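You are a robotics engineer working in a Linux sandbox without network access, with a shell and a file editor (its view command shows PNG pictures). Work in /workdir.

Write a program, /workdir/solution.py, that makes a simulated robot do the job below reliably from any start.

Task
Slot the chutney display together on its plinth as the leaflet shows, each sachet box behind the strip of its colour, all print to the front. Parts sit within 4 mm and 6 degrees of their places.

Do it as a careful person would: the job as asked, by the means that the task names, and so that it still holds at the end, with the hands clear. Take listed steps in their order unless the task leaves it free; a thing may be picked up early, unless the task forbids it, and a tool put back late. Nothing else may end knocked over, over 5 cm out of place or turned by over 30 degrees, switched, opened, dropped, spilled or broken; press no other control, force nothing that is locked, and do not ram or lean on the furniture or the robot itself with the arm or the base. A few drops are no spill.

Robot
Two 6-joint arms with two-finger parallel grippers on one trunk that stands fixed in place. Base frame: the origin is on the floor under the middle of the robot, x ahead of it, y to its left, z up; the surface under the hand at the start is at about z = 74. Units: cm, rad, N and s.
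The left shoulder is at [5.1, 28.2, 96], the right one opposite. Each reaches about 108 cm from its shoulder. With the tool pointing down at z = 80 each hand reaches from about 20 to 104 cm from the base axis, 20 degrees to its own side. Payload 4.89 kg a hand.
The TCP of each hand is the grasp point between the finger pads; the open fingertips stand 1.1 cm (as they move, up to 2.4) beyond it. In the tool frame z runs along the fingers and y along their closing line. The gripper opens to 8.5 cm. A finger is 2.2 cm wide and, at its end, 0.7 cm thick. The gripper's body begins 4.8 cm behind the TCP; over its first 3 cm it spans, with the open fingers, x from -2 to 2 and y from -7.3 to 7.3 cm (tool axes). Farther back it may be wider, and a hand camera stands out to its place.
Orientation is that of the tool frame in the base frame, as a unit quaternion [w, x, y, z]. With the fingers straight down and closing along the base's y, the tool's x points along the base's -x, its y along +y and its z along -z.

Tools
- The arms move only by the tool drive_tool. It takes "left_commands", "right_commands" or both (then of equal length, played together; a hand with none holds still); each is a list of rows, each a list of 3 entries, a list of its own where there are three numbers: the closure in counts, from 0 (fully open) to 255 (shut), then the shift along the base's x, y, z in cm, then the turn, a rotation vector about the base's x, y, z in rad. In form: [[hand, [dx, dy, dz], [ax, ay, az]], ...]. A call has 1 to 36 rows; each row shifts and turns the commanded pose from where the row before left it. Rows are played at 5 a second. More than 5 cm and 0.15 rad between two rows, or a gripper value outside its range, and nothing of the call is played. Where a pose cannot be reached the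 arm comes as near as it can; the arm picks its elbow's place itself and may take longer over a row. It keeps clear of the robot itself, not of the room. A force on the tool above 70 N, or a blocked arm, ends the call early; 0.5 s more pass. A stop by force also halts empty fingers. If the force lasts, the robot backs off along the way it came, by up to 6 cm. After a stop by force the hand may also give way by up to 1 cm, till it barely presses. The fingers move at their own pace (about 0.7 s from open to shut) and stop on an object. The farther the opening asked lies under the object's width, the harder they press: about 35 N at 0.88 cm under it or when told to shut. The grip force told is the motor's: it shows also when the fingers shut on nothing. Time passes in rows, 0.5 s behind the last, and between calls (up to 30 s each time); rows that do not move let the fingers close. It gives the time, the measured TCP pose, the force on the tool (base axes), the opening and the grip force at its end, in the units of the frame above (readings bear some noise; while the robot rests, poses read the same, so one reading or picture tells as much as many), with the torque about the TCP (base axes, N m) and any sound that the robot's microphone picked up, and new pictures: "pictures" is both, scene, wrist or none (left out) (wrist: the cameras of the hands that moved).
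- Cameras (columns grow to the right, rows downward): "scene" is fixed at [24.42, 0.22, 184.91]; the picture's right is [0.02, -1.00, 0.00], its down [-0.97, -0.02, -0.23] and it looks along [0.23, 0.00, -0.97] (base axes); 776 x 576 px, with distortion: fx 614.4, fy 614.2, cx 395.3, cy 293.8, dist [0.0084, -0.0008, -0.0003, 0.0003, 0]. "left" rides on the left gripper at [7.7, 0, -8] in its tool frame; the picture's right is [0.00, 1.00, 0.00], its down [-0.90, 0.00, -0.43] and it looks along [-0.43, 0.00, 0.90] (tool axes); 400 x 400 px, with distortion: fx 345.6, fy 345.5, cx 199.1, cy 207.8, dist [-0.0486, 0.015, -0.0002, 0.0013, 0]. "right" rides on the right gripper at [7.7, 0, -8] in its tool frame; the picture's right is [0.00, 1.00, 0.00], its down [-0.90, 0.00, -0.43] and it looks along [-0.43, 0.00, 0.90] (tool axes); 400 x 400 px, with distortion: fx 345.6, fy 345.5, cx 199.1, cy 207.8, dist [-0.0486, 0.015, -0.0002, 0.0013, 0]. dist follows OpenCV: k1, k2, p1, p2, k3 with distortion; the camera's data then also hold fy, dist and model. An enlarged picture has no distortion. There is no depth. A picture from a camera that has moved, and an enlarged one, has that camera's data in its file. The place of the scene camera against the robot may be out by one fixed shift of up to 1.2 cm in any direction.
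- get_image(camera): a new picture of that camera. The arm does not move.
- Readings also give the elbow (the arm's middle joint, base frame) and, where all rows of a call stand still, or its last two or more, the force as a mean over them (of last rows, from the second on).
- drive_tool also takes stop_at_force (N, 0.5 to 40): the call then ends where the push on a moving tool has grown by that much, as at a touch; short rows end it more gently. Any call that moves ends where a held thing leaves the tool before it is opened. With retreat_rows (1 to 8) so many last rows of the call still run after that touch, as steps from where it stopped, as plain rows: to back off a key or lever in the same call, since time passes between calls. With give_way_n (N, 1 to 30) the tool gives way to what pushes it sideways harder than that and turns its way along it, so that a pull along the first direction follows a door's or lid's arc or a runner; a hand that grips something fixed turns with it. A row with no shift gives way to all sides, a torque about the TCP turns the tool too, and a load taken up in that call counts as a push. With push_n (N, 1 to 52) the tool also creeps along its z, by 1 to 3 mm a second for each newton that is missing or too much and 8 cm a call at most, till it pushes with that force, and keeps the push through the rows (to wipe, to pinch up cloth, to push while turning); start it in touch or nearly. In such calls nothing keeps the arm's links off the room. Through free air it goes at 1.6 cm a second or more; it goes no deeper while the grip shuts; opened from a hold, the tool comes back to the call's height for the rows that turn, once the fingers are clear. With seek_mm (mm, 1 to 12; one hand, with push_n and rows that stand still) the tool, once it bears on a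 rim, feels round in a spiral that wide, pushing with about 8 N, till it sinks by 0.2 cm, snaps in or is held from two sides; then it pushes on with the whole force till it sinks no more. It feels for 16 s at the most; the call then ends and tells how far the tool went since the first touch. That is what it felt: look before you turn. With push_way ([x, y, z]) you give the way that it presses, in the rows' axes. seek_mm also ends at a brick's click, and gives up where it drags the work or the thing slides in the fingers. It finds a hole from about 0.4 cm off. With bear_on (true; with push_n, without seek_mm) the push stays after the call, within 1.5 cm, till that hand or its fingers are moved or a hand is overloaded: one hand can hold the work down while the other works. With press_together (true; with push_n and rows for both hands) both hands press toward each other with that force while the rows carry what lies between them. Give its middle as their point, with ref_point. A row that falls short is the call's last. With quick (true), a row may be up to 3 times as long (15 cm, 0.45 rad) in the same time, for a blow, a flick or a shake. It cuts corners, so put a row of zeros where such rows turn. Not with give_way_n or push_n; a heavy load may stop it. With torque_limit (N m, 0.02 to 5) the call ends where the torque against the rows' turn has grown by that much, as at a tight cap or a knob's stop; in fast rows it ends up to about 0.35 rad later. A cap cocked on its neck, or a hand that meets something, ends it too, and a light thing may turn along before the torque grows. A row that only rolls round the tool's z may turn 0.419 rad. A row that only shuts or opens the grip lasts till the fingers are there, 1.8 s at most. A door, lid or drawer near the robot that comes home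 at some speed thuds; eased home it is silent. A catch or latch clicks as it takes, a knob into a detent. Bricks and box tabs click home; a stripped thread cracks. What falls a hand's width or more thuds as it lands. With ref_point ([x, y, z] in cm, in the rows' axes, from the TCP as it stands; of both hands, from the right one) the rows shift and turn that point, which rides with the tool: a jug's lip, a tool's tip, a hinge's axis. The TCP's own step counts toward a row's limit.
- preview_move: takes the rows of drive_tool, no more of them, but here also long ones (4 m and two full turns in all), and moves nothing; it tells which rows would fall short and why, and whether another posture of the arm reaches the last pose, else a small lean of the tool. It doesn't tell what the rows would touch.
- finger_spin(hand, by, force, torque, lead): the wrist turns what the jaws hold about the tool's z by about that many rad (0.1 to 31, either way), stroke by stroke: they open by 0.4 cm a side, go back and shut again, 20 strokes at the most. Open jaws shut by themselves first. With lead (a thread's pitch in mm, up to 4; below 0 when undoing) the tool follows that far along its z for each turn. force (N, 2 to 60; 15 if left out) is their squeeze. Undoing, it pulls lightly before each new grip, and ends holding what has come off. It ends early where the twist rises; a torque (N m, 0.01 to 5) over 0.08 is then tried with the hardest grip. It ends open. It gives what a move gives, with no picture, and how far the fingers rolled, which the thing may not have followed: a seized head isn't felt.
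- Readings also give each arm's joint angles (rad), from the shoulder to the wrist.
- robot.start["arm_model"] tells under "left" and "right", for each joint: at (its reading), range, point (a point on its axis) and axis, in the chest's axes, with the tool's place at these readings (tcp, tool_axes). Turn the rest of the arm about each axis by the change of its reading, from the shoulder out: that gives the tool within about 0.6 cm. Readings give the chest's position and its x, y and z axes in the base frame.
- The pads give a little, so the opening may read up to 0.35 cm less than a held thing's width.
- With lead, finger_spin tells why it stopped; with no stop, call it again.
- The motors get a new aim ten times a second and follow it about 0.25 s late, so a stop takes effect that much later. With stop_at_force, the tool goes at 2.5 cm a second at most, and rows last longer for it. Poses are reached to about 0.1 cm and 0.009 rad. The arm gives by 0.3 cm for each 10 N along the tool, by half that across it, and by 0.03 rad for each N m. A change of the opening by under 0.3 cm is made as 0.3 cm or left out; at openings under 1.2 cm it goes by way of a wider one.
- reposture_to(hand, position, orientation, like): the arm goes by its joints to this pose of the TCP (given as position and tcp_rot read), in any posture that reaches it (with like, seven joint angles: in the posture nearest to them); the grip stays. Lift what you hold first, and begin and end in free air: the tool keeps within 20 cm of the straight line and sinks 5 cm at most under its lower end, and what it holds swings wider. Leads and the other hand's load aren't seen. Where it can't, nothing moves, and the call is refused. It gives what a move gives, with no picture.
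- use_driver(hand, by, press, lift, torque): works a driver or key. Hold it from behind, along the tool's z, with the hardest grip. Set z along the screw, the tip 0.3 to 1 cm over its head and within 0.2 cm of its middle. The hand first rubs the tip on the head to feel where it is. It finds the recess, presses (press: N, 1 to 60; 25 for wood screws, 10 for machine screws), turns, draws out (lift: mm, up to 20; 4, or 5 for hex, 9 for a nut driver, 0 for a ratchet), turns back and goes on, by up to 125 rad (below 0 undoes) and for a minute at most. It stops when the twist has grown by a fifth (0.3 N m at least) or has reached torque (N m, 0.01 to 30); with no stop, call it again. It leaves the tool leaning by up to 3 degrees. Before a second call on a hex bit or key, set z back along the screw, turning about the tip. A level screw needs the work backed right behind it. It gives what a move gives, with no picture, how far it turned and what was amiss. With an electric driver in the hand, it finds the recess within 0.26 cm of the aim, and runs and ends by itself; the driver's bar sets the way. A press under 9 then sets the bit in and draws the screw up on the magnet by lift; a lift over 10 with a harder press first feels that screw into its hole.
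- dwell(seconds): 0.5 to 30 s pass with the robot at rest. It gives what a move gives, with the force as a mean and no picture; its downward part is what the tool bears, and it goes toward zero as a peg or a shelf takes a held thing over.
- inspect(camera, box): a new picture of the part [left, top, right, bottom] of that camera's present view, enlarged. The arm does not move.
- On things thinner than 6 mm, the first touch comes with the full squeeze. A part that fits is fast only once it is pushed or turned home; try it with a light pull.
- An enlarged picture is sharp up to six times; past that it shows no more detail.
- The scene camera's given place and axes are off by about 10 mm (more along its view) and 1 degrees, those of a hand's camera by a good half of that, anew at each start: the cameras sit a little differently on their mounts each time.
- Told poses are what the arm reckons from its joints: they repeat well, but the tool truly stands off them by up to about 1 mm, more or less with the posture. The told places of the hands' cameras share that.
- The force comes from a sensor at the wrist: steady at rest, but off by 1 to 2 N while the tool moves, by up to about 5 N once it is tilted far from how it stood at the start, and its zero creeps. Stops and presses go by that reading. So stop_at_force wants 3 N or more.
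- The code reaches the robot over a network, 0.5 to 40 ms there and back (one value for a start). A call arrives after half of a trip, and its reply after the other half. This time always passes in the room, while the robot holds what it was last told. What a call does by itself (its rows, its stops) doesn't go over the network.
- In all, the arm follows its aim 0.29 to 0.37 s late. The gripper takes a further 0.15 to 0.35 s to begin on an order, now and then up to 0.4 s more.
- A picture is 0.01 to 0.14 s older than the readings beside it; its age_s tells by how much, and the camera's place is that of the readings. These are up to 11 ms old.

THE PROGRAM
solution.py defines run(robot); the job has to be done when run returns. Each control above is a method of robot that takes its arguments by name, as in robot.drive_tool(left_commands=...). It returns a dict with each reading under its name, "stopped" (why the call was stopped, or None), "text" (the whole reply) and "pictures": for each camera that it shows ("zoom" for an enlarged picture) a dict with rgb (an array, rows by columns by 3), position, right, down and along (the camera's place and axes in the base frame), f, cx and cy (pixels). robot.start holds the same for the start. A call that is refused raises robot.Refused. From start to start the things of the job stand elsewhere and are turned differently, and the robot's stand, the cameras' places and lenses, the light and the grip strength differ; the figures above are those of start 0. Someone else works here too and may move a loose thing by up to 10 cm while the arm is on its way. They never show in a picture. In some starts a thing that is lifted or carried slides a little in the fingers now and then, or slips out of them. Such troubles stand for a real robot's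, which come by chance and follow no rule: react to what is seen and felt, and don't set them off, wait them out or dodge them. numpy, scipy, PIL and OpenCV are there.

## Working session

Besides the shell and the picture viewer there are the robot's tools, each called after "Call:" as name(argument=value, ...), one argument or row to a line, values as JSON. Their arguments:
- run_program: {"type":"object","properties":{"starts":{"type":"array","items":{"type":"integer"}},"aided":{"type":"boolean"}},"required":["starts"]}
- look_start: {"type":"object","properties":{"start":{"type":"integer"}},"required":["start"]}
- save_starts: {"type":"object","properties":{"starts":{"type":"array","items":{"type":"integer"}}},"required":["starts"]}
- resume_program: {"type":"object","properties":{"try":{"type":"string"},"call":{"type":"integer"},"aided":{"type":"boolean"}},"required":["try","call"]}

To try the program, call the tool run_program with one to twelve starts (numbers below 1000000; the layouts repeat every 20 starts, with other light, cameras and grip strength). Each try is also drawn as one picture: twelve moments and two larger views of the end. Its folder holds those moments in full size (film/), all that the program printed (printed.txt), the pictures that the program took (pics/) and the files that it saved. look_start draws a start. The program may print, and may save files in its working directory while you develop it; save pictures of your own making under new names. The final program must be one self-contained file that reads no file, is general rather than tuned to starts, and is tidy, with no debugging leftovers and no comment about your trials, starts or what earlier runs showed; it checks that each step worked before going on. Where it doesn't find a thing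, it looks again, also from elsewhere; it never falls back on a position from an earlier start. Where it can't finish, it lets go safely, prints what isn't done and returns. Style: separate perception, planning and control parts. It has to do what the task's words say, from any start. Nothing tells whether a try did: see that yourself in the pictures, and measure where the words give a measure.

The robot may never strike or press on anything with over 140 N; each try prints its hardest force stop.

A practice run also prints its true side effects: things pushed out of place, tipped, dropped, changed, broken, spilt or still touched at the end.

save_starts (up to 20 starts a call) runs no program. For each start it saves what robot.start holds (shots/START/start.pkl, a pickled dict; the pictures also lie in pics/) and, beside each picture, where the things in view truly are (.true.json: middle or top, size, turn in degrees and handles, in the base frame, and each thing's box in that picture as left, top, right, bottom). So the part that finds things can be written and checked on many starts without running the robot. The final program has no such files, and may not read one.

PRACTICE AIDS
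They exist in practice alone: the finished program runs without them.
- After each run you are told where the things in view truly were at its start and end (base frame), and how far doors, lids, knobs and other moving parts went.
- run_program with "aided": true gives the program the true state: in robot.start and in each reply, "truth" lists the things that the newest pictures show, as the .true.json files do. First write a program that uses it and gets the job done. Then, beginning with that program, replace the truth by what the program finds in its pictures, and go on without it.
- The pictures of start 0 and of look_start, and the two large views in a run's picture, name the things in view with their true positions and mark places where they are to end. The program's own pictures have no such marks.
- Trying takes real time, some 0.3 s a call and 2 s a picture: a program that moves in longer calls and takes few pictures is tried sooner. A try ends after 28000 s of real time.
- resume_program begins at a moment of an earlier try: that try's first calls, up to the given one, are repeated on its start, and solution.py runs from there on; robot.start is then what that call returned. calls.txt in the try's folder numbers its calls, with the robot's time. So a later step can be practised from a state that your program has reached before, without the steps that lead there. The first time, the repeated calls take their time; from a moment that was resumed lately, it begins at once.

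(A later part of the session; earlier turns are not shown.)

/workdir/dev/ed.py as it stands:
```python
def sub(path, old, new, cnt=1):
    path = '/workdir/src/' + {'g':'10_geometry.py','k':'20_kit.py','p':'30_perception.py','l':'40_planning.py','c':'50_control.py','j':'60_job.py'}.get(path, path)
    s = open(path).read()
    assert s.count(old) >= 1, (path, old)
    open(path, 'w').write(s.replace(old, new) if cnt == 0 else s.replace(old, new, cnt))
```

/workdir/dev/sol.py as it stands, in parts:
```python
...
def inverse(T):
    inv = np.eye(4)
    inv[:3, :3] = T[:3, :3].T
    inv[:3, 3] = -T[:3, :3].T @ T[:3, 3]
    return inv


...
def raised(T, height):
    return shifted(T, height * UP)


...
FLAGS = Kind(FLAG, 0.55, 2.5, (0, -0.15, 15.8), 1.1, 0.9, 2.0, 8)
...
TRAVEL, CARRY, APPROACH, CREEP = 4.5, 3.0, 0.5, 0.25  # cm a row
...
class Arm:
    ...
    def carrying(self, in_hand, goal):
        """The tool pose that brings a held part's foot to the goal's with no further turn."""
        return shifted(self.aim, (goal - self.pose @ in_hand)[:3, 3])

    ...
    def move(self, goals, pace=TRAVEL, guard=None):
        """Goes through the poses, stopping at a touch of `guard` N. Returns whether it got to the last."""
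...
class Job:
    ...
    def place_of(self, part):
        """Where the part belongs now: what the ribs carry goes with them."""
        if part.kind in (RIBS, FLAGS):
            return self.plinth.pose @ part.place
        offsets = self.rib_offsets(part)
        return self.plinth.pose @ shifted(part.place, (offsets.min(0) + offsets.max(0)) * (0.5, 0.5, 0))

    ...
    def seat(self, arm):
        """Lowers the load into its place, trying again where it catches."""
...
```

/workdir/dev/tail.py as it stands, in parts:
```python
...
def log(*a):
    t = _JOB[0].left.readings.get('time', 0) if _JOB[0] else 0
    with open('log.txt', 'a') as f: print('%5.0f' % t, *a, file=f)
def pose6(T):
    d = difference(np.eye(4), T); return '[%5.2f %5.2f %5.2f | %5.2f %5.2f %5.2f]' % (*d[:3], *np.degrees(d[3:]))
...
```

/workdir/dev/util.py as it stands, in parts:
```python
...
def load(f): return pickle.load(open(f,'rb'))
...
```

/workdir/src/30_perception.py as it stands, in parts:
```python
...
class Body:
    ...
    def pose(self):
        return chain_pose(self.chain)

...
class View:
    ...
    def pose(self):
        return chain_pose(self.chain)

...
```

```bash
cd /workdir && cat src/60_job.py; cat dev/tail.py; cat build.sh; cat dev/lg.sh dev/sm.sh
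```

```text
# ======================================================================================
# The job
# ======================================================================================

TABLE_GUESS = 74.0
CLEAR_HEIGHT = 24.0   # over the table: an empty hand travels at least this high
SURVEY_HEIGHT = 40.0
SURVEY_SPOTS = ((44, -5), (36, -32), (36, 30), (54, -40), (56, 30), (26, -5), (26, 26), (70, 34),
                (66, -28), (26, -35), (44, 10), (62, 0), (44, -52), (44, 48))
CALIBRATION_VIEWS = ((0, 25, 42), (0, 2, 34), (-70, 24, 37), (40, 24, 37), (-25, 42, 42))  # heading, slant, distance
HEAVIEST_PART = 3.5
ATTEMPTS = 6
NUDGES = ((0, 0), (0, 0), (0.12, 0), (-0.12, 0), (0, -0.12), (0, 0.12))

# How far things may be from where they are expected: three shifts and three turns.
PLINTH_PLAY = (0.25, 0.25, 0.15, 0.0005, 0.0005, 0.008)
RIB_PLAY = (0.04, 0.03, 0.02, 0.012, 0.001, 0.002)
SEATED_PLAY = (0.15, 0.1, 0.03, 0.015, 0.002, 0.008)
UNSEATED_PLAY = (0.4, 0.4, 0.4, 0.04, 0.04, 0.04)
OWN_VIEW_PLAY = (0.02, 0.02, 0.04, 0.0005, 0.0005, 0.0005)
OTHER_VIEW_PLAY = (0.12, 0.12, 0.12, 0.002, 0.002, 0.002)


class PlinthMoved(Setback):
    """The display is not where it was."""


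class Job:
    """What is known of the table, and the steps that build the display."""

    def __init__(self, robot):
        readings = dict(robot.start)
        self.left, self.right = (Arm(robot, readings, name) for name in ("left", "right"))
        self.plinth = None
        self.loose = []
        self.placed = {}

    # ---- What stands where ----

    @property
    def table(self):
        return self.plinth.pose[2, 3] if self.plinth else TABLE_GUESS

    @property
    def display(self):
        return ([self.plinth] if self.plinth else []) + list(self.placed.values())

    @property
    def scene(self):
        return self.display + self.loose

    @property
    def floor(self):
        """The height under which a looking hand does not go."""
        return max([self.table + CLEAR_HEIGHT] + [body.corners[:, 2].max() + 2 for body in self.scene])

    def loose_like(self, part):
        return [body for body in self.loose if body.shape is part.kind.shape and body.colour == part.colour]

    def near(self, body):
        """The loose body and its neighbours."""
        return [other for other in self.loose if np.linalg.norm(other.centre - body.centre) < 9]

    def missing(self):
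        """For each sort of part that is still needed but not located, one such part and their number."""
        needed = {}
        for part in PARTS:
            if part not in self.placed:
                needed.setdefault((part.kind, part.colour), []).append(part)
        counts = [(parts[0], len(parts) - len(self.loose_like(parts[0]))) for parts in needed.values()]
        return [(part, count) for part, count in counts if count > 0]

    def rib_offsets(self, part):
        """How far each rib is out, through its lean and its play, where the part meets it."""
        _, y, z = part.place[:3, 3]
        points = [np.array([x, y, z + part.kind.entry]) for x in RIB_PLACES]
        return np.array([apply(self.placed[rib].chain[1].T @ inverse(rib.place), point) - point
                         for rib, point in zip(PARTS, points)])

    def place_of(self, part):
        """Where the part belongs now: what the ribs carry goes with them."""
        if part.kind in (RIBS, FLAGS):
            return self.plinth.pose @ part.place
        offsets = self.rib_offsets(part)
        return self.plinth.pose @ shifted(part.place, (offsets.min(0) + offsets.max(0)) * (0.5, 0.5, 0))

    # ---- Getting about ----

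    def other(self, arm):
        return self.right if arm is self.left else self.left

    def path_to(self, arm, goal):
        top = highest_near(arm.aim[:3, 3], goal[:3, 3], 12, self.scene)
        return route(arm.aim, goal, max(self.table + CLEAR_HEIGHT, top + 2) + 3)

    def travel(self, arm, goals):
        """Takes an empty hand to the first of the poses that it can reach."""
        for goal in goals:
            if np.all(np.abs(difference(goal, arm.aim)) < (0.15,) * 3 + (0.015,) * 3):
                return
            self.make_room(self.other(arm), goal, 19)
            path = self.path_to(arm, goal)
            if arm.can_reach(path):
                return arm.go(path)
        raise OutOfReach(f"the {arm.name} arm could not reach")

    def park(self, arm):
        arm.go(self.path_to(arm, tool_pose((42, 46 * arm.side, self.table + SURVEY_HEIGHT))))

    def make_room(self, arm, spot, distance=34):
        """Parks an empty hand that is near the spot or beyond it."""
        offset = arm.aim[:2, 3] - spot[:2, 3]
        if not arm.load and (np.linalg.norm(offset) < distance or offset[1] * arm.side < 0):
            self.park(arm)

    def look(self, arm, points=None):
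        other = self.other(arm)
        screens = [arm.outline(), other.outline(), Body(CAMERA, None, Joint(other.pose))]
        return View(arm.picture(points), arm.mount, screens, arm.tint)

    def survey_views(self):
        """Yields views of the table from one spot after the other."""
        for x, y in SURVEY_SPOTS:
            arm = self.left if y > 0 else self.right
            goal = tool_pose((x, y, self.table + SURVEY_HEIGHT))
            self.make_room(self.other(arm), goal, 28)
            if arm.can_reach(self.path_to(arm, goal)):
                self.travel(arm, [goal])
                arm.set_opening(FULLY_OPEN)
                yield self.look(arm)

    # ---- Finding things ----

    def set_up(self):
        """Finds the plinth and calibrates both hand cameras on it."""
        for arm in (self.left, self.right):
            self.travel(arm, [tool_pose((44, 22 * arm.side, self.table + SURVEY_HEIGHT))])
        for view in self.survey_views():
            self.plinth = find_plinth(view, TABLE_GUESS)
            if self.plinth and all(self.calibrate(arm) for arm in (self.right, self.left)):
                return
            self.plinth = None
        raise Setback("the plinth was not found")

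    def calibrate(self, arm):
        self.make_room(self.other(arm), self.plinth.pose, 45)
        views = []
        for heading, slant, distance in CALIBRATION_VIEWS:
            target = apply(self.plinth.pose, (0, 0, PLINTH_TOP))
            self.travel(arm, [viewpoint(target, np.radians(heading * arm.side + turn), np.radians(slant), distance,
                                        self.floor) for turn in (0, 20, -20, 45, -45)])
            views.append(self.look(arm))
        self.travel(arm, [tool_pose(self.plinth.pose[:3, 3] + (3, 0, PLINTH_TOP + 6))])
        views.append(self.look(arm))
        arm.mount.T = np.eye(4)
        arm.tint = np.median([view.tint for view in views], axis=0)
        ok = calibrate(views, arm.mount, self.plinth)  #DEV
        log("calibrated", arm.name, ok, difference(np.eye(4), arm.mount.T), show(self.plinth)); return ok  #DEV
        return calibrate(views, arm.mount, self.plinth)

    def search(self, view):
        """Adds the missing parts that the view shows to the loose ones."""
        self.loose += find(view, self.missing(), self.table, self.scene)
        log("search: missing", [(p.name, n) for p, n in self.missing()])  #DEV

    def survey(self, part=None):
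        """Looks over the table till this part, or else every part, is located."""
        for view in self.survey_views():
            self.search(view)
            if not self.missing() or (part and self.loose_like(part)):
                return

    def inspect(self, arm, body):
        """Looks at a loose part afresh, measures it and reads which way its print faces. Returns the view."""
        arm.set_opening(FULLY_OPEN)
        self.make_room(self.other(arm), body.pose)
        self.travel(arm, inspection_poses(body, self.floor))
        near = self.near(body)
        view = self.look(arm, np.vstack([other.corners for other in near]))
        found = refit([view], near, self.scene, (12, 8, 5, 3, 2))
        log("inspect", show(body), body in found, len(found), len(near))  #DEV
        if body not in found:
            self.loose.remove(body)
            self.search(self.look(arm))
            raise Setback("it was no longer where it had been seen")
        if body.shape.print_area and not face_print_forward(view, body, self.scene):
            raise Setback("its print could not be made out")
        return view

    def follow_plinth(self):
        """Finds the display again after it has been moved."""
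        for view in self.survey_views():
            if follow_display(view, self.display):
                return
        raise Setback("the plinth was not found again")

    # ---- Picking up ----

    def choose(self, part):
        """The loose body to use for this part, and the arm that lies nearer to it."""
        if not self.loose_like(part):
            self.survey(part)
        if not self.loose_like(part):
            raise Setback("it was not found")
        body = min(self.loose_like(part), key=lambda body: body.centre[0])
        beside = body.centre[1] - self.plinth.centre[1]
        middle = abs(beside) < 17
        return body, (self.left if (body.centre[1] > 5 if middle else beside > 0) else self.right)

    def grasp_for(self, arm, part, body):
        """The best grasp of the body that the arm can reach, with the pose above it."""
        obstacles = [other for other in self.scene if other is not body]
        for grasp in plan_grasps(part.kind, body, self.place_of(part), obstacles, arm.side):
            above = raised(grasp.tool, grip_depth(part.kind) + 2.5)
            if grasp.room > 0.05 and arm.can_reach(self.path_to(arm, above) + [grasp.tool]):
                return grasp, above
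        raise OutOfReach("no grasp of it has room and is in reach")

    def pick(self, arm, part, body):
        """Grips the body and lifts it clear of its holder."""
        kind = part.kind
        wide = self.inspect(arm, body)
        grasp, above = self.grasp_for(arm, part, body)
        arm.set_opening(grasp.opening)
        self.travel(arm, [above])
        wide.chain[0].loosen(OTHER_VIEW_PLAY)
        if body not in refit([wide, self.look(arm)], self.near(body), self.scene, (6, 4, 3, 2)):
            raise Setback("it was no longer where it had been seen")
        grasp, above = self.grasp_for(arm, part, body)
        log("grasp", show(body), "opening", grasp.opening, "room %.2f" % grasp.room, np.degrees(tool_angles(grasp.tool)))  #DEV
        arm.set_opening(grasp.opening)
        arm.go([above])
        if not arm.move([grasp.tool], APPROACH, guard=6):
            raise Setback("the fingers touched something on the way down")
        unloaded = arm.force
        arm.set_opening(kind.width - kind.squeeze)
        log("gripped", arm.width, arm.readings[f"{arm.name}_grip_force"], arm.readings[f"{arm.name}_contact_force"])  #DEV
        if not arm.holds(kind.width):
            raise Setback("the fingers did not close on it")
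        gripped = arm.aim
        free = arm.move([shifted(gripped, 3 * body.pose[:3, 2])], APPROACH, guard=12)
        log("lifted", free, arm.force - unloaded, arm.width)  #DEV
        if not arm.holds(kind.width):
            raise Setback("it slipped out of the fingers")
        if not free or (unloaded - arm.force)[2] > HEAVIEST_PART:
            arm.move([gripped], CREEP, guard=12)
            raise Setback("it did not come free of its holder")
        self.loose.remove(body)
        arm.load = Load(part, held(part, arm.pose, grasp.in_hand), upright(*body.pose[:3, 3], yaw_of(body.pose)))

    def carry(self, arm, goal):
        """Brings the arm's load over everything to this pose."""
        tool = goal @ inverse(arm.load.in_hand)
        corners = apply(goal, arm.load.body.shape.corners) - tool[:3, 3]
        top = highest_near(arm.aim[:3, 3], tool[:3, 3], np.linalg.norm(corners[:, :2], axis=1).max() + 3, self.scene)
        path = route(arm.aim, tool, max(top + 2.5, self.table + 22) - corners[:, 2].min())
        arrived = arm.move(path[:2], CARRY)
        arm.check_load()
        if not arrived:
            raise OutOfReach("it could not be carried there")
        arm.move([tool], APPROACH, guard=6)
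        arm.check_load()

    def release(self, arm, kind):
        """Opens the fingers a little and draws them up off the part."""
        arm.set_opening(kind.width + (0.4 if kind is BOXES else 0.9))
        arm.load = None
        arm.move([raised(arm.aim, grip_depth(kind) + 3)], APPROACH, guard=8)

    def put_down(self, arm, spots):
        """Sets the load down at the first of these poses near by that takes it, or else where it last touched."""
        part, in_hand = arm.load.part, arm.load.in_hand
        clear = part.kind.sunk + 0.8
        for spot, aside in itertools.product(spots, (0, 0.1, -0.1, 0.2, -0.2, 0.3, -0.3, 0)):
            goal = spot @ pose((0, aside, 0))
            over = raised(goal @ inverse(in_hand), clear)
            arm.move([raised(arm.aim, max(0, over[2, 3] - arm.aim[2, 3]))], APPROACH, guard=25)
            arm.move([over], APPROACH, guard=6)
            seat = arm.carrying(in_hand, goal)
            arm.move([raised(seat, clear), seat], CREEP, guard=part.kind.push)
            log("put down", aside, "%.2f" % (arm.pose[2, 3] - seat[2, 3]), arm.force)  #DEV
            if arm.pose[2, 3] - seat[2, 3] < 0.6 or not arm.holds(part.kind.width):
                break
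        self.release(arm, part.kind)
        self.loose.append(stored(part, goal))

    def set_back(self, arm, header, strip):
        """Moves the header one slot away from the strip in the stand, to make room for the hand."""
        self.pick(arm, next(part for part in PARTS if part.kind is HEADERS), header)
        home = arm.load.home
        away = home[:3, 1] * np.sign(home[:3, 1] @ (header.centre - strip.centre))
        self.put_down(arm, [shifted(home, STAND_PITCH * away), home])

    # ---- Setting down ----

    def posts(self, arm, part):
        return watching_poses(arm.side, part, self.place_of(part), yaw_of(self.plinth.pose), self.floor)

    def watch(self, arm, part, skip=0):
        """Sends the free arm to where it sees the part's place, leaving out the first few such posts."""
        arm.set_opening(FULLY_OPEN)
        self.travel(arm, self.posts(arm, part)[skip:])

    def measure(self, arm, part, body):
        """Fits the display and a body by its place to both cameras' views. Returns whether the body is borne out.

        Where it is not, the other arm looks again from elsewhere.
        """
        watcher, plinth, joint = self.other(arm), self.plinth.chain[0], body.chain[1]
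        expected = plinth.T, joint.T
        display_seen = False
        for skip in range(3):
            if skip:
                self.watch(watcher, part, skip)
            views = [self.look(watcher, np.vstack([body.corners, self.plinth.corners])), self.look(arm)]
            for view, play in zip(views, (OTHER_VIEW_PLAY, OWN_VIEW_PLAY)):
                view.chain[0].loosen(play)
            plinth.loosen(PLINTH_PLAY)
            matches = fit_with_display(views, body, self.display, self.scene)
            dump("measure", views, matches); log("   support", ["%.2f/%d" % support(matches, b, view=v) for b in (body, self.plinth) for v in views], "slip", pose6(inverse(joint.prior) @ joint.T), "plinth", pose6(inverse(plinth.prior) @ plinth.T), "view", pose6(inverse(views[0].chain[0].prior) @ views[0].chain[0].T)[:22])  #DEV
            log("   display %.2f" % support(matches, *self.display, view=views[0])[0], "cover %.2f" % coverage(views[0], body, self.scene), truth_error(self, body), "print", body.shape.print_area and print_share(views[0], body, self.scene))  #DEV
            if support(matches, *self.display, view=views[0])[0] > 0.55:
                display_seen = True
                if confirmed(views[:1], matches, body, self.scene):
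                    return True
            plinth.T, joint.T = expected
            log("NOTE not borne out")  #DEV
        if not display_seen:
            raise PlinthMoved("the plinth was no longer where it had been")
        return False

    def line_up(self, arm, nudge):
        """Corrects the load's pose till it hovers over its place. Returns the tool's poses for the way in."""
        part, body = arm.load.part, arm.load.body
        for _ in range(5):
            arm.check_load()
            if not self.measure(arm, part, body):
                raise Setback("it could not be made out in the hand")
            way = [self.place_of(part) @ pose((*nudge, 0)) @ stage for stage in way_in(part.kind)]
            hover = way[0]
            miss = difference(hover, body.pose)
            log("line up", part.name, pose6(inverse(hover) @ body.pose), "ribs", self.rib_offsets(part)[:, 0] if part.kind not in (RIBS, FLAGS) else "")  #DEV
            arm.move([hover @ inverse(arm.load.in_hand)], APPROACH, guard=6)
            if np.linalg.norm(miss[:3]) < 0.5 and np.linalg.norm(miss[3:]) < 0.025:
                tool = arm.carrying(arm.load.in_hand, hover)
                return [stage @ inverse(hover) @ tool for stage in way]
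        raise Setback("it could not be lined up with its place")

    def seat(self, arm):
        """Lowers the load into its place, trying again where it catches."""
        part, body = arm.load.part, arm.load.body
        kind = part.kind
        for nudge in NUDGES:
            hover, near, *way = self.line_up(arm, nudge)
            level = way[-1][2, 3] + 0.4
            if arm.move([hover, near], APPROACH, guard=6):
                arm.move(way, CREEP, guard=kind.push)
                log("lowered", part.name, "%.2f" % (arm.pose[2, 3] - level + 0.3), arm.readings[f"{arm.name}_contact_force"], arm.readings[f"{arm.name}_wrist_torque"])  #DEV
                if kind in (HEADERS, FLAGS) and arm.pose[2, 3] > level and arm.holds(kind.width):
                    arm.feel_in(kind.push)
            arm.check_load()
            if arm.pose[2, 3] < level and self.measure(arm, part, body):
                log("seated?", pose6(inverse(self.place_of(part)) @ body.pose))  #DEV
                if sits(body, self.place_of(part)):
                    return
            log("NOTE again")  #DEV
            arm.move([raised(arm.aim, hover[2, 3] - arm.aim[2, 3])], APPROACH, guard=25)
        raise Setback("it would not go into its place")

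    def accept(self, arm, part):
        """Checks that the part sits in its place on its own, and adds it to the display."""
        body = Body(part.kind.shape, part.colour, self.plinth.chain[0], Joint(part.place, UNSEATED_PLAY))
        if not self.measure(arm, part, body):
            raise Setback("it was not in its place after letting go")
        log("PLACED", part.name, pose6(inverse(self.place_of(part)) @ body.pose))  #DEV
        if not sits(body, self.place_of(part)):
            self.loose.append(Body(body.shape, body.colour, Joint(body.pose)))
            raise Setback("it did not sit right after letting go")
        body.chain[1].spread = np.array(RIB_PLAY if part.kind is RIBS else SEATED_PLAY)
        self.placed[part] = body

    # ---- The whole ----

    def install(self, part, swap_arms):
        body, arm = self.choose(part)
        arm, watcher = (self.other(arm), arm) if swap_arms else (arm, self.other(arm))
        for other in list(self.loose):
            if other.shape is HEADER and body.shape is STRIP and crowds(other, body):
                self.set_back(arm, other, body)
        post = self.posts(watcher, part)[0]
        if np.linalg.norm(post[:2, 3] - body.centre[:2]) > 36:
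            self.watch(watcher, part)
        self.pick(arm, part, body)
        self.carry(arm, self.place_of(part) @ way_in(part.kind)[0])
        self.watch(watcher, part)
        self.seat(arm)
        self.release(arm, part.kind)
        self.accept(arm, part)

    def recover(self, part):
        """Leaves both hands empty and clear of the work. What is still held goes back to where it came from."""
        for arm in (self.left, self.right):
            if arm.load and arm.holds(arm.load.part.kind.width):
                with contextlib.suppress(Setback):
                    self.carry(arm, raised(arm.load.home, arm.load.part.kind.sunk + 1.5))
                self.put_down(arm, [arm.load.home])
            elif arm.aim[2, 3] < self.floor - 2 or arm.load:
                self.release(arm, part.kind)

    def persist(self, part):
        """Installs the part, starting afresh after each setback."""
        swap_arms = False
        for attempt in range(1, ATTEMPTS + 1):
            try:
                return self.install(part, swap_arms)
            except Setback as setback:
                log("SETBACK", part.name, setback)  #DEV
                trouble(self, part, setback)  #DEV
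                self.recover(part)
                if attempt == ATTEMPTS:
                    raise Setback(f"the {part.name} failed, as {setback}")
                if isinstance(setback, PlinthMoved):
                    self.follow_plinth()
                swap_arms ^= isinstance(setback, OutOfReach)

    def build(self):
        self.set_up()
        self.survey()
        for part in PARTS:
            self.persist(part)


def run(robot):
    job = Job(robot)
    try:
        job.build()
        print("The display is built.")
    except Setback as setback:
        print(f"Stopped: {setback}.")
        print("Not in place:", ", ".join(part.name for part in PARTS if part not in job.placed))
    for arm in (job.left, job.right):
        with contextlib.suppress(Setback):
            job.park(arm)


# ---- dev only ----
import pickle, time, traceback
np.set_printoptions(precision=2, suppress=True, linewidth=200)
_LOG = []; _N = [0]; _JOB = [None]
def log(*a):
    t = _JOB[0].left.readings.get('time', 0) if _JOB[0] else 0
    with open('log.txt', 'a') as f: print('%5.0f' % t, *a, file=f)
def pose6(T):
    d = difference(np.eye(4), T); return '[%5.2f %5.2f %5.2f | %5.2f %5.2f %5.2f]' % (*d[:3], *np.degrees(d[3:]))
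def show(b):
    return '%s %s yaw %.1f tilt %.1f' % (b.colour, b.centre, np.degrees(yaw_of(b.pose)), np.degrees(np.arccos(min(1, b.pose[2, 2]))))
def dump(name, views, matches):
    ims = []
    for view in views:
        im = np.clip(view.image * min(2.0, 120 / view.image.mean()), 0, 255).astype(np.uint8)[:, :, ::-1]
        s = 1.6; im = cv2.resize(im, None, fx=s, fy=s, interpolation=cv2.INTER_CUBIC)
        for m in matches:
            if m.view is view and m.count:
                for p, o in zip(view.project(apply(m.body.pose, m.local)), m.found & (abs(m.misfit()) < 1.2)):
                    cv2.circle(im, tuple(np.round(((p + 0.5) * s - 0.5) * 4).astype(int).tolist()), 4, (255, 255, 0) if o else (255, 0, 255), -1, cv2.LINE_AA, 2)
        ims.append(im)
    _N[0] += 1; cv2.imwrite('d%03d.jpg' % _N[0], np.hstack(ims)); log('   dump', _N[0], name)
_TRUTH = {}
def truth_note(reply):
    t = reply.get('truth')
    if t:
        L = t.get('things', t) if isinstance(t, dict) else t
        for th in L:
            if isinstance(th, dict) and 'centre' in th: _TRUTH.setdefault(reply.get('time', 0), []).append(th)
        for k in sorted(_TRUTH)[:-2]: del _TRUTH[k]
    return reply
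def truth_error(job, body):
    L = [t for k in _TRUTH for t in _TRUTH[k]]
    if not L: return ''
    out = []
    for b in (body, job.plinth):
        t = min(L, key=lambda t: np.linalg.norm(np.array(t['centre']) - b.centre) + np.abs(np.array(t['size']) - (b.shape.upper - b.shape.lower)).sum())
        out.append((b.centre - t['centre'], (np.degrees(yaw_of(b.pose)) - t['yaw'] + 90) % 180 - 90, t.get('tilt')))
    R = job.plinth.pose[:3, :3].T
    return 'ERR rel %s yaw %.1f tilt %s plinth %s' % (R @ (out[0][0] - out[1][0]), out[0][1] - out[1][1], out[0][2], out[1][0])
def trouble(job, part, setback):
    print('%.0f SETBACK' % job.left.readings['time'], part.name, setback)
    log('   at', [(a.name, a.pose[:3, 3], a.width) for a in (job.left, job.right)])
    if 'slipped' in str(setback): job.left.robot.get_image(camera='scene')
_init = Job.__init__
def _init2(self, robot):
    _init(self, robot); _JOB[0] = self
Job.__init__ = _init2
_run = run
def run(robot):
    try: _run(robot)
    except SystemExit: pass
    except Exception: print(traceback.format_exc()[-900:])
#!/bin/bash
# build.sh dev  -> solution.py with logging;  build.sh final -> clean solution.py;  always dev/sol.py (clean)
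cd /workdir; cat src/[0-9]*.py | grep -v '#DEV$' > dev/sol.py
if [ "$1" = dev ]; then cat src/[0-9]*.py dev/tail.py > solution.py; fi
if [ "$1" = final ]; then cp dev/sol.py solution.py; fi
python3 -m py_compile dev/sol.py solution.py
#!/bin/bash
# lg.sh run [from_time] [to_time]: compact log
grep -v "dump\|search" /workdir/runs/$1/log.txt | awk -v a=${2:-0} -v b=${3:-99999} '$1>=a && $1<=b' | sed "s/['\"]//g; s/  */ /g" | cut -c1-${W:-200}
#!/bin/bash
# sm.sh run: only the notable lines
for r in "$@"; do for d in /workdir/runs/$r*; do echo "== $(basename $d): placed $(grep -c PLACED $d/log.txt), end $(tail -1 $d/log.txt | cut -c1-5)"; grep "stopped\|SETB\|hypoth\|NOTE" $d/log.txt | sed "s/['\"]//g; s/  */ /g; s/stopped in row//; s/the force on the tool//" | cut -c1-${W:-130} | head -${N:-14}; done; done
```

```bash
cd /workdir && for r in 020_start3 021_start4 021_start6; do echo == $r; t=$(grep "PLACED header" runs/$r/log.txt | awk '{print $1}'); W=170 dev/lg.sh $r $t | grep -v "support\|inspect\|print (" | head -40; done
```

```text
== 020_start3
 754 display 0.85 cover 1.00 ERR rel [-0.1 0.02 -0.04] yaw -0.1 tilt 0 plinth [-0.04 -0.09 -0.19]
 754 PLACED header [ 0.00 0.03 0.03 | -0.06 -0.05 -0.08]
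 769 grasp yellow [ 62.2 -41.42 85.14] yaw -76.6 tilt 2.7 opening 3.3 room 12.48 [103.38 0.61 -2.6 ]
 776 gripped 1.08 30.7 [-0.3, 0.3, 0.0]
 778 lifted True [ 0.1 -0.2 -0.6] 1.08
 788 hypotheses [0.83 0.83 0.84 0.36 0.51 0.36]
 788 display 0.93 cover 0.77 ERR rel [-0.03 0.03 0.11] yaw -0.3 tilt 0 plinth [-0.01 -0.09 0.01]
 788 line up flag [ 0.16 0.07 -0.05 | 0.34 -0.16 -0.34] ribs [0. 0.]
 795 right stopped: stopped in row 5 (right hand): the force on the tool changed by as muc [49.7, -10.29, 94.44] [-0.3, 0.4, 0.5] 1.08
 795 lowered flag 1.91 [-0.3, 0.4, 0.5] [-0.19, 0.06, 0.02]
 797 hypotheses [0.81 0.77 0.77 0.37 0.39 0.36]
 797 display 0.93 cover 0.78 ERR rel [-0.03 0.04 0.09] yaw 0.1 tilt 0 plinth [-0. -0.08 0.01]
 797 line up flag [-0.06 0.01 0.03 | 0.34 -0.10 0.14] ribs [0. 0.]
 805 lowered flag 0.13 [-0.4, 0.0, 5.5] [-0.08, 0.06, 0.03]
 805 hypotheses [0.77 0.73 0.77 0.41 0.23 0.48]
 805 display 0.93 cover 0.75 ERR rel [-0.05 0.07 0.08] yaw 0.2 tilt 0 plinth [-0.01 -0.08 0. ]
 805 seated? [ 0.04 0.02 0.12 | 0.22 -0.74 0.18]
 814 display 0.92 cover 0.78 ERR rel [-0.1 -0.01 -0.06] yaw 1.8 tilt 1 plinth [-0.02 -0.09 0.03]
 814 PLACED flag [-0.30 -0.33 -0.02 | -0.20 1.21 1.79]
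 814 SETBACK flag it did not sit right after letting go
 830 grasp yellow [ 49.5 -10.38 85.18] yaw -81.6 tilt 1.5 opening 3.3 room 3.24 [98.38 0.2 -1.46]
 837 gripped 1.08 30.4 [-0.1, 0.1, -0.4]
 840 lifted True [ 0.1 0. -0.6] 1.08
 850 hypotheses [0.8 0.79 0.78 0.38 0.42 0.35]
 850 display 0.92 cover 0.79 ERR rel [-0.07 0.02 0.04] yaw -0.5 tilt 0 plinth [-0.01 -0.08 0.01]
 850 line up flag [-0.01 0.09 0.28 | 0.37 0.10 -0.51] ribs [0. 0.]
 857 right stopped: stopped in row 6 (right hand): the force on the tool changed by as muc [49.81, -10.31, 94.29] [-0.4, 0.3, -0.4] 1.08
 857 lowered flag 1.84 [-0.4, 0.3, -0.4] [-0.03, 0.01, 0.01]
 859 hypotheses [0.81 0.79 0.8 0.38 0.44 0.28]
 859 display 0.93 cover 0.79 ERR rel [0.01 0. 0.11] yaw -0.1 tilt 0 plinth [-0.03 -0.07 0.03]
 859 line up flag [ 0.05 0.04 0.05 | 0.21 -0.43 -0.12] ribs [0. 0.]
 868 lowered flag 0.09 [-0.5, -0.1, 3.7] [-0.06, 0.02, 0.02]
 868 hypotheses [0.78 0.75 0.76 0.49 0.25 0.43]
 868 display 0.93 cover 0.73 ERR rel [-0.03 0.06 0.06] yaw -0.0 tilt 0 plinth [-0.02 -0.09 0.04]
 868 seated? [ 0.03 0.01 0.10 | 0.16 -0.56 -0.01]
 876 display 0.92 cover 0.78 ERR rel [-0.11 0.07 0.03] yaw 0.1 tilt 0 plinth [-0.05 -0.09 0.02]
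 876 PLACED flag [ 0.04 0.04 0.07 | 0.20 -0.98 0.08]
== 021_start4
 741 hypotheses [0.68 0.68 0.68 0.68 0.68 0.12]
 741 PLACED header [-0.03 -0.02 -0.01 | -0.04 -0.14 0.07]
 757 grasp yellow [ 66.62 -35.32 85.12] yaw -100.1 tilt 2.8 opening 3.3 room 8.29 [79.89 -0.58 -2.73]
 764 gripped 1.09 20.5 [-0.1, -0.6, 0.7]
 767 lifted True [-0.1 0.2 -1.1] 1.09
 780 display 0.92 cover 0.93 ERR rel [-0.09 -0.05 0.05] yaw -0.1 tilt 0 plinth [ 0.12 -0.06 -0. ] print None
 780 line up flag [ 0.28 -0.11 -0.09 | -0.06 -0.13 -0.09] ribs 
 786 right stopped: stopped in row 6 (right hand): the force on the tool changed by as muc [50.85, -7.8, 94.43] [-0.1, -0.9, 0.2] 1.09
 786 lowered flag 1.91 [-0.1, -0.9, 0.2] [0.12, -0.01, -0.03]
 804 feel [ 0.22 -0.04 -1.9 ]
 804 display 0.91 cover 0.85 ERR rel [-0.05 -0.05 0.07] yaw -0.8 tilt 1 plinth [ 0.08 -0.04 -0.01] print None
 804 seated? [ 0.09 0.01 0.12 | -0.79 -0.63 -0.80]
 811 PLACED flag [ 0.10 0.03 0.04 | 0.66 -0.43 -0.68]
== 021_start6
 816 hypotheses [0.64 0.64 0.64 0.64 0.64 0.15]
 816 PLACED header [-0.07 0.04 -0.05 | 0.30 -0.09 0.03]
 831 grasp yellow [ 50.99 -51.42 85.06] yaw -88.4 tilt 2.6 opening 3.3 room 9.61 [91.56 0.01 -2.58]
 839 gripped 1.09 32.1 [-0.3, 0.5, -0.7]
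 841 lifted True [-0.4 -0.2 -0.2] 1.09
 855 display 0.91 cover 0.77 ERR rel [-0.01 -0.02 0.08] yaw -0.4 tilt 0 plinth [ 0.03 -0.15 -0.09] print None
 855 line up flag [ 0.08 -0.03 -0.09 | 0.21 -0.33 -0.39] ribs 
 860 right stopped: stopped in row 6 (right hand): the force on the tool changed by as muc [35.22, -23.2, 94.32] [0.6, 0.4, -0.8] 1.09
 860 lowered flag 1.90 [0.6, 0.4, -0.8] [-0.1, -0.01, -0.03]
 864 right stopped: stopped in row 2 (right hand): it sank and bears again, or is held fro [35.24, -23.13, 92.51] [-0.2, 0.7, -0.4] 1.09
 864 feel [ 0.02 0.07 -1.81]
 864 display 0.90 cover 0.86 ERR rel [-0.01 -0.07 0.1 ] yaw 0.2 tilt 1 plinth [ 0.02 -0.13 -0.08] print None
 864 seated? [ 0.12 0.03 0.13 | 0.21 -1.07 0.25]
 871 hypotheses [0.4 0.88]
 871 PLACED flag [ 0.10 0.01 0.08 | 2.58 -2.82 0.02]
 871 SETBACK flag it did not sit right after letting go
 871 at [(left, array([ 13.96, 1.28, 106.22]), 8.52), (right, array([ 35.24, -23.16, 101.13]), 2.01)]
 892 grasp yellow [ 34.84 -22.83 85.1 ] yaw -91.2 tilt 3.9 opening 3.3 room 3.36 [88.86 -2.83 -2.73]
 900 gripped 1.09 28.4 [2.8, 0.7, 0.4]
 902 lifted True [-0.1 -0.5 -0.9] 1.09
 918 hypotheses [0.8 0.79 0.8 0.79 0.41 0.49]
 918 display 0.91 cover 0.75 ERR rel [-0.02 -0.05 0.1 ] yaw 0.0 tilt 0 plinth [ 0.02 -0.14 -0.08] print None
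 918 line up flag [ 0.02 0.26 0.03 | 0.43 0.17 0.02] ribs 
 923 right stopped: stopped in row 5 (right hand): the force on the tool changed by as muc [35.05, -22.9, 94.41] [-0.5, 0.3, -0.4] 1.09
 923 lowered flag 1.97 [-0.5, 0.3, -0.4] [-0.07, -0.06, -0.05]
 928 right stopped: stopped in row 2 (right hand): it sank and bears again, or is held fro [35.31, -22.93, 92.59] [0.0, 0.1, 0.0] 1.09
 928 feel [ 0.26 -0.03 -1.82]
 928 display 0.90 cover 0.81 ERR rel [-0.1 -0.1 0.08] yaw 0.1 tilt 1 plinth [ 0.03 -0.12 -0.1 ] print None
 928 seated? [ 0.09 0.03 0.11 | -0.52 -1.24 0.07]
 934 hypotheses [0.37 0.74 0.74 0.2 0.28 0.26]
 934 PLACED flag [ 0.04 -0.00 0.05 | 2.51 -0.15 0.23]
 934 SETBACK flag it did not sit right after letting go
 934 at [(left, array([ 13.95, 1.35, 106.23]), 8.52), (right, array([ 35.32, -22.97, 101.23]), 2.01)]
 956 grasp yellow [ 34.66 -23.22 85.1 ] yaw -91.4 tilt 2.8 opening 3.3 room 3.47 [88.61 -0.2 -2.74]
 963 gripped 1.09 28.6 [0.0, 0.4, -0.7]
 966 lifted True [-0.1 -0.2 -0.1] 1.09
 981 display 0.90 cover 0.75 ERR rel [0.01 0.01 0.06] yaw 0.5 tilt 0 plinth [ 0.03 -0.13 -0.06] print None
 981 line up flag [-0.01 -0.13 -0.01 | -0.41 -0.04 -0.52] ribs 
 986 right stopped: stopped in row 6 (right hand): the force on the tool changed by as muc [35.22, -22.89, 94.38] [-0.4, 1.2, -1.1] 1.09
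 986 lowered flag 1.90 [-0.4, 1.2, -1.1] [-0.16, -0.06, -0.02]
```

```bash
cd /workdir && cp -r src /tmp/src_021 && python3 - <<'E'
import sys; sys.path.insert(0,'dev')
from ed import sub
sub('l','for lean in (0, 0.1, -0.1, 0.2, -0.2)]','for lean in (0, 0.1, -0.1)]')
sub('j','''    def accept(self, arm, part):''','''    def stand_flag_up(self, arm):
        """Stands the seated flag upright against the front wall of its hole, so that its star cannot tip it forward."""
        in_hand = arm.load.in_hand
        goal = self.place_of(arm.load.part) @ pose((0, -0.2, 0))
        arm.move([raised(arm.aim, 0.3), raised(goal, 0.4) @ inverse(in_hand)], CREEP, guard=8)
        arm.move([arm.carrying(in_hand, goal)], CREEP, guard=4)
        log("stood up", pose6(inverse(self.place_of(arm.load.part)) @ arm.pose @ in_hand), arm.force, arm.readings[f"{arm.name}_wrist_torque"])  #DEV

    def accept(self, arm, part):''')
sub('j','''        self.seat(arm)
        self.release''','''        self.seat(arm)
        if part.kind is FLAGS:
            self.stand_flag_up(arm)
        self.release''')
E
./build.sh dev; grep -n "" runs/021_start6/calls.txt | sed -n '1,3p'; wc -l runs/021_start6/calls.txt
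```

```text
1:1 0.1 s preview_move
2:2 2.7 s drive_tool
3:3 2.7 s preview_move
736 runs/021_start6/calls.txt
```

Call:
run_program(
  starts=[0,1,2,7,8,9],
  aided=true,
)

```text
start 0: the program ran to its end; ended at 1097 s after 680 calls; force stops 0; side effects: none; picture: runs/022_start0/film.png
truly, at the start (base frame, cm): display plinth middle [53.8, 4.0, 75.2], turned -91.0 degrees; stepped rib middle [62.3, 39.2, 84.0], turned -80.0 degrees; stepped rib middle [67.2, 40.1, 84.0], turned -80.0 degrees; stepped rib middle [72.1, 40.9, 84.0], turned -80.0 degrees; display tread middle [36.8, -25.5, 75.6], turned -93.0 degrees; orange front strip middle [47.5, 36.5, 77.6], turned -80.0 degrees; mango sachet box middle [63.1, -20.5, 76.8], turned -91.0 degrees; display tread middle [45.1, -25.8, 75.6], turned -93.0 degrees; green front strip middle [52.4, 37.4, 77.6], turned -80.0 degrees; mint sachet box middle [38.5, 1.6, 76.8], turned -94.0 degrees; display tread middle [53.3, -26.2, 75.6], turned -93.0 degrees; purple front strip middle [42.6, 35.6, 77.6], turned -80.0 degrees; date sachet box middle [67.5, -22.0, 76.8], turned -90.0 degrees; red header board middle [57.3, 38.3, 81.1], turned -80.0 degrees; star flag middle [60.8, -35.6, 85.2], turned -88.0 degrees; leaflet middle [79.4, -18.0, 87.3], turned -90.0 degrees
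truly, at the end (base frame, cm): display plinth middle [53.6, 4.0, 75.2], turned -91.0 degrees; stepped rib middle [53.8, 11.5, 83.9], turned -1.0 degrees; stepped rib middle [53.6, 4.0, 83.9], turned -1.0 degrees; stepped rib middle [53.4, -3.5, 83.9], turned -1.0 degrees; display tread middle [47.4, 4.2, 80.6], turned -92.0 degrees; orange front strip middle [44.7, 4.2, 79.8], turned -92.0 degrees; mango sachet box middle [47.4, 4.3, 83.7], turned -91.0 degrees; display tread middle [53.4, 4.0, 85.1], turned -91.0 degrees; green front strip middle [50.7, 4.0, 84.3], turned -92.0 degrees; mint sachet box middle [53.3, 4.1, 88.2], turned -91.0 degrees; display tread middle [59.4, 3.9, 89.6], turned 89.0 degrees; purple front strip middle [56.7, 3.9, 88.8], turned -91.0 degrees; date sachet box middle [59.4, 4.0, 92.7], turned -91.0 degrees; red header board middle [62.6, 3.7, 95.9], turned -91.0 degrees; star flag middle [46.8, -7.8, 85.2], turned -91.0 degrees; coriander sauce bottle middle [46.2, -49.2, 84.2], turned -55.0 degrees
776 SETBACK flag it did not sit right after letting go
837 SETBACK flag it did not sit right after letting go
898 SETBACK flag it did not sit right after letting go
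959 SETBACK flag it did not sit right after letting go
1024 SETBACK flag it did not sit right after letting go
1085 SETBACK flag it did not sit right after letting go
Stopped: the flag failed, as it did not sit right after letting go.
Not in place: flag

start 1: the program ran to its end; ended at 650 s after 541 calls; force stops 0; side effects: none; picture: runs/022_start1/film.png
truly, at the start (base frame, cm): display plinth middle [58.7, -7.1, 75.2], turned -89.0 degrees; stepped rib middle [61.6, 29.5, 84.0], turned -85.0 degrees; stepped rib middle [66.6, 30.0, 84.0], turned -85.0 degrees; stepped rib middle [71.6, 30.4, 84.0], turned -85.0 degrees; display tread middle [42.5, -34.8, 75.6], turned -86.0 degrees; orange front strip middle [46.7, 28.2, 77.6], turned -85.0 degrees; mango sachet box middle [66.6, -31.6, 76.8], turned -97.0 degrees; display tread middle [50.7, -34.3, 75.6], turned -86.0 degrees; green front strip middle [51.7, 28.7, 77.6], turned -85.0 degrees; mint sachet box middle [40.8, 6.9, 76.8], turned -85.0 degrees; display tread middle [59.0, -33.8, 75.6], turned -86.0 degrees; purple front strip middle [41.7, 27.8, 77.6], turned -85.0 degrees; date sachet box middle [72.5, -32.0, 76.8], turned -90.0 degrees; red header board middle [56.7, 29.1, 81.1], turned -85.0 degrees; star flag middle [69.6, -44.6, 85.2], turned -88.0 degrees; board stand middle [56.7, 29.1, 75.0], turned -85.0 degrees
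truly, at the end (base frame, cm): display plinth middle [58.7, -7.1, 75.2], turned -89.0 degrees; stepped rib middle [58.6, 0.4, 84.0], turned 1.0 degrees; stepped rib middle [58.7, -7.2, 83.9], turned 1.0 degrees; stepped rib middle [58.8, -14.7, 83.9], turned 1.0 degrees; display tread middle [52.4, -7.2, 80.7], turned -89.0 degrees; orange front strip middle [46.7, 28.2, 77.6], turned -85.0 degrees; mango sachet box middle [66.6, -31.6, 76.8], turned -97.0 degrees; display tread middle [58.4, -7.2, 85.2], turned -90.0 degrees; green front strip middle [51.7, 28.7, 77.6], turned -85.0 degrees; mint sachet box middle [40.8, 6.9, 76.8], turned -85.0 degrees; display tread middle [63.5, -7.0, 90.0], turned 89.0 degrees; purple front strip middle [41.7, 27.8, 77.6], turned -85.0 degrees; date sachet box middle [72.5, -32.0, 76.8], turned -90.0 degrees; red header board middle [56.7, 29.1, 81.1], turned -85.0 degrees; star flag middle [69.6, -44.6, 85.2], turned -88.0 degrees; coriander sauce bottle middle [51.2, -59.2, 84.2], turned -55.0 degrees
374 SETBACK top tread it slipped out of the fingers
436 SETBACK top tread it was not found
489 SETBACK top tread it was not found
542 SETBACK top tread it was not found
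594 SETBACK top tread it was not found
647 SETBACK top tread it was not found
Stopped: the top tread failed, as it was not found.
Not in place: top tread, orange strip, green strip, purple strip, orange box, green box, purple box, header, flag

start 2: the program ran to its end; ended at 1143 s after 740 calls; force stops 0; side effects: none; picture: runs/022_start2/film.png
truly, at the start (base frame, cm): display plinth middle [60.4, -5.7, 75.2], turned -96.0 degrees; stepped rib middle [69.8, 29.0, 84.0], turned -85.0 degrees; stepped rib middle [74.7, 29.5, 84.0], turned -85.0 degrees; stepped rib middle [79.7, 29.9, 84.0], turned -85.0 degrees; display tread middle [41.3, -34.5, 75.6], turned -94.0 degrees; orange front strip middle [54.8, 27.5, 77.6], turned -85.0 degrees; mango sachet box middle [66.1, -29.8, 76.8], turned -85.0 degrees; display tread middle [49.6, -35.1, 75.6], turned -94.0 degrees; green front strip middle [59.8, 28.0, 77.6], turned -85.0 degrees; mint sachet box middle [41.2, -10.4, 76.8], turned 79.0 degrees; display tread middle [57.9, -35.7, 75.6], turned -94.0 degrees; purple front strip middle [49.8, 27.1, 77.6], turned -85.0 degrees; date sachet box middle [72.5, -32.0, 76.8], turned -90.0 degrees; red header board middle [64.8, 28.5, 81.1], turned -85.0 degrees; star flag middle [65.6, -42.7, 85.2], turned -115.0 degrees; tread rest middle [49.6, -35.1, 74.7], turned -94.0 degrees
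truly, at the end (base frame, cm): display plinth middle [60.3, -5.7, 75.2], turned -96.0 degrees; stepped rib middle [61.1, 1.8, 83.9], turned -6.0 degrees; stepped rib middle [60.3, -5.7, 83.9], turned -6.0 degrees; stepped rib middle [59.6, -13.2, 83.9], turned -6.0 degrees; display tread middle [54.0, -5.0, 80.6], turned 84.0 degrees; orange front strip middle [51.4, -4.7, 79.8], turned -96.0 degrees; mango sachet box middle [54.0, -5.0, 83.7], turned -96.0 degrees; display tread middle [60.0, -5.7, 85.1], turned 84.0 degrees; green front strip middle [57.3, -5.4, 84.3], turned -96.0 degrees; mint sachet box middle [60.1, -5.6, 88.2], turned -96.0 degrees; display tread middle [65.9, -6.3, 89.6], turned -96.0 degrees; purple front strip middle [63.3, -6.0, 88.8], turned -96.0 degrees; date sachet box middle [66.0, -6.3, 92.7], turned -96.0 degrees; red header board middle [69.3, -6.7, 95.9], turned -96.0 degrees; star flag middle [52.8, -17.0, 85.2], turned -96.0 degrees; coriander sauce bottle middle [51.2, -59.2, 84.2], turned -55.0 degrees
542 SETBACK green strip it was no longer where it had been seen
593 SETBACK purple strip it was no longer where it had been seen
913 SETBACK flag it did not sit right after letting go
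978 SETBACK flag it did not sit right after letting go
1064 SETBACK flag it did not sit right after letting go
The display is built.

start 7: the program ran to its end; ended at 1108 s after 682 calls; force stops 0; side effects: none; picture: runs/022_start7/film.png
truly, at the start (base frame, cm): display plinth middle [60.2, 13.5, 75.2], turned -96.0 degrees; stepped rib middle [60.8, 43.2, 84.0], turned -94.0 degrees; stepped rib middle [65.7, 42.8, 84.0], turned -94.0 degrees; stepped rib middle [70.7, 42.5, 84.0], turned -94.0 degrees; display tread middle [41.7, -21.7, 75.6], turned -76.0 degrees; orange front strip middle [45.8, 44.2, 77.6], turned -94.0 degrees; mango sachet box middle [67.4, -17.7, 76.8], turned -89.0 degrees; display tread middle [49.8, -19.7, 75.6], turned -76.0 degrees; green front strip middle [50.8, 43.9, 77.6], turned -94.0 degrees; mint sachet box middle [41.8, 9.6, 76.8], turned 80.0 degrees; display tread middle [57.8, -17.6, 75.6], turned -76.0 degrees; purple front strip middle [40.8, 44.5, 77.6], turned -94.0 degrees; date sachet box middle [72.5, -17.0, 76.8], turned -90.0 degrees; red header board middle [55.8, 43.5, 81.1], turned -94.0 degrees; star flag middle [69.8, -32.0, 85.2], turned -93.0 degrees; flag foot middle [70.4, -32.0, 75.5], turned -93.0 degrees
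truly, at the end (base frame, cm): display plinth middle [60.1, 13.1, 75.2], turned -96.0 degrees; stepped rib middle [60.8, 20.6, 83.9], turned -6.0 degrees; stepped rib middle [59.3, 5.6, 83.9], turned -6.0 degrees; stepped rib middle [60.0, 13.1, 83.9], turned -6.0 degrees; display tread middle [53.8, 13.7, 80.6], turned 84.0 degrees; orange front strip middle [51.1, 13.9, 79.8], turned -96.0 degrees; mango sachet box middle [53.8, 14.0, 83.7], turned -96.0 degrees; display tread middle [59.7, 13.1, 85.1], turned 84.0 degrees; green front strip middle [57.0, 13.4, 84.3], turned -96.0 degrees; mint sachet box middle [59.8, 13.4, 88.2], turned -96.0 degrees; display tread middle [65.6, 12.5, 89.6], turned -96.0 degrees; purple front strip middle [63.0, 12.8, 88.8], turned -96.0 degrees; date sachet box middle [65.6, 13.0, 92.7], turned -95.0 degrees; red header board middle [68.9, 12.2, 95.9], turned -96.0 degrees; star flag middle [52.5, 1.8, 85.2], turned -96.0 degrees; coriander sauce bottle middle [51.2, -44.2, 84.2], turned -55.0 degrees
165 SETBACK middle rib it slipped out of the fingers
334 SETBACK lowest tread it could not be lined up with its place
932 SETBACK flag it did not sit right after letting go
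965 SETBACK flag it did not come free of its holder
1032 SETBACK flag it did not sit right after letting go
The display is built.

start 8: the program ran to its end; ended at 1347 s after 810 calls; force stops 0; side effects: none; picture: runs/022_start8/film.png
truly, at the start (base frame, cm): display plinth middle [64.4, -2.3, 75.2], turned -92.0 degrees; stepped rib middle [73.7, 30.3, 84.0], turned -86.0 degrees; stepped rib middle [78.7, 30.6, 84.0], turned -86.0 degrees; stepped rib middle [83.7, 30.9, 84.0], turned -86.0 degrees; display tread middle [46.5, -31.2, 75.6], turned -82.0 degrees; orange front strip middle [58.7, 29.4, 77.6], turned -86.0 degrees; mango sachet box middle [71.0, -25.9, 76.8], turned -94.0 degrees; display tread middle [54.7, -30.0, 75.6], turned -82.0 degrees; green front strip middle [63.7, 29.7, 77.6], turned -86.0 degrees; mint sachet box middle [47.0, -0.4, 76.8], turned -116.0 degrees; display tread middle [62.9, -28.8, 75.6], turned -82.0 degrees; purple front strip middle [53.7, 29.0, 77.6], turned -86.0 degrees; date sachet box middle [77.0, -27.0, 76.8], turned -92.0 degrees; red header board middle [68.7, 30.0, 81.1], turned -86.0 degrees; star flag middle [70.7, -41.2, 85.2], turned -107.0 degrees; flag foot middle [71.3, -41.3, 75.5], turned -107.0 degrees
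truly, at the end (base frame, cm): display plinth middle [64.5, -2.3, 75.2], turned -92.0 degrees; stepped rib middle [64.2, -9.8, 83.9], turned -2.0 degrees; stepped rib middle [64.8, 5.2, 83.9], turned -2.0 degrees; stepped rib middle [64.5, -2.3, 83.9], turned -2.0 degrees; display tread middle [58.2, -2.1, 80.6], turned -92.0 degrees; orange front strip middle [55.5, -2.0, 79.8], turned -92.0 degrees; mango sachet box middle [58.3, -2.0, 83.7], turned -92.0 degrees; display tread middle [64.2, -2.3, 85.1], turned 88.0 degrees; green front strip middle [61.5, -2.2, 84.3], turned -92.0 degrees; mint sachet box middle [64.3, -2.2, 88.2], turned -92.0 degrees; display tread middle [70.2, -2.5, 89.6], turned -92.0 degrees; purple front strip middle [67.5, -2.4, 88.8], turned -92.0 degrees; date sachet box middle [70.3, -2.5, 92.7], turned -92.0 degrees; red header board middle [73.5, -2.7, 95.9], turned -92.0 degrees; star flag middle [57.4, -14.1, 85.2], turned -92.0 degrees; coriander sauce bottle middle [56.2, -54.2, 84.2], turned -55.0 degrees
114 SETBACK left rib it slipped out of the fingers
875 SETBACK header it could not be made out in the hand
1025 SETBACK flag it did not sit right after letting go
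1086 SETBACK flag it did not sit right after letting go
1148 SETBACK flag it did not sit right after letting go
1211 SETBACK flag it did not sit right after letting go
1273 SETBACK flag it did not sit right after letting go
1335 SETBACK flag it did not sit right after letting go
Stopped: the flag failed, as it did not sit right after letting go.
Not in place: flag

start 9: the program ran to its end; ended at 1149 s after 674 calls; force stops 0; side effects: none; picture: runs/022_start9/film.png
truly, at the start (base frame, cm): display plinth middle [60.7, -5.9, 75.2], turned -83.0 degrees; stepped rib middle [63.7, 29.6, 84.0], turned -81.0 degrees; stepped rib middle [68.7, 30.3, 84.0], turned -81.0 degrees; stepped rib middle [73.6, 31.1, 84.0], turned -81.0 degrees; display tread middle [41.8, -35.1, 75.6], turned -82.0 degrees; orange front strip middle [48.9, 27.2, 77.6], turned -81.0 degrees; mango sachet box middle [67.1, -31.7, 76.8], turned -92.0 degrees; display tread middle [50.0, -33.9, 75.6], turned -82.0 degrees; green front strip middle [53.9, 28.0, 77.6], turned -81.0 degrees; mint sachet box middle [42.0, -2.9, 76.8], turned -99.0 degrees; display tread middle [58.3, -32.6, 75.6], turned -82.0 degrees; purple front strip middle [44.0, 26.4, 77.6], turned -81.0 degrees; date sachet box middle [72.1, -31.1, 76.8], turned -90.0 degrees; red header board middle [58.8, 28.8, 81.1], turned -81.0 degrees; star flag middle [69.3, -44.4, 85.2], turned -81.0 degrees; flag foot middle [69.8, -44.3, 75.5], turned -81.0 degrees
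truly, at the end (base frame, cm): display plinth middle [60.5, -5.9, 75.2], turned -83.0 degrees; stepped rib middle [59.7, 1.5, 83.9], turned 7.0 degrees; stepped rib middle [60.5, -5.9, 83.9], turned 7.0 degrees; stepped rib middle [61.4, -13.4, 83.9], turned 7.0 degrees; display tread middle [54.3, -6.7, 80.6], turned -83.0 degrees; orange front strip middle [51.6, -6.9, 79.8], turned -83.0 degrees; mango sachet box middle [54.3, -6.6, 83.7], turned -83.0 degrees; display tread middle [60.2, -6.0, 85.1], turned -84.0 degrees; green front strip middle [57.6, -6.2, 84.3], turned -83.0 degrees; mint sachet box middle [60.3, -6.0, 88.2], turned -84.0 degrees; display tread middle [66.2, -5.3, 89.6], turned 97.0 degrees; purple front strip middle [63.5, -5.6, 88.8], turned -84.0 degrees; date sachet box middle [66.1, -5.2, 92.7], turned -83.0 degrees; red header board middle [69.5, -4.8, 95.9], turned -84.0 degrees; star flag middle [55.7, -18.5, 85.2], turned -83.0 degrees; coriander sauce bottle middle [51.2, -59.2, 84.2], turned -55.0 degrees
813 SETBACK flag it did not sit right after letting go
881 SETBACK flag it did not sit right after letting go
946 SETBACK flag it did not sit right after letting go
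1010 SETBACK flag it did not sit right after letting go
1075 SETBACK flag it did not sit right after letting go
The display is built.
```

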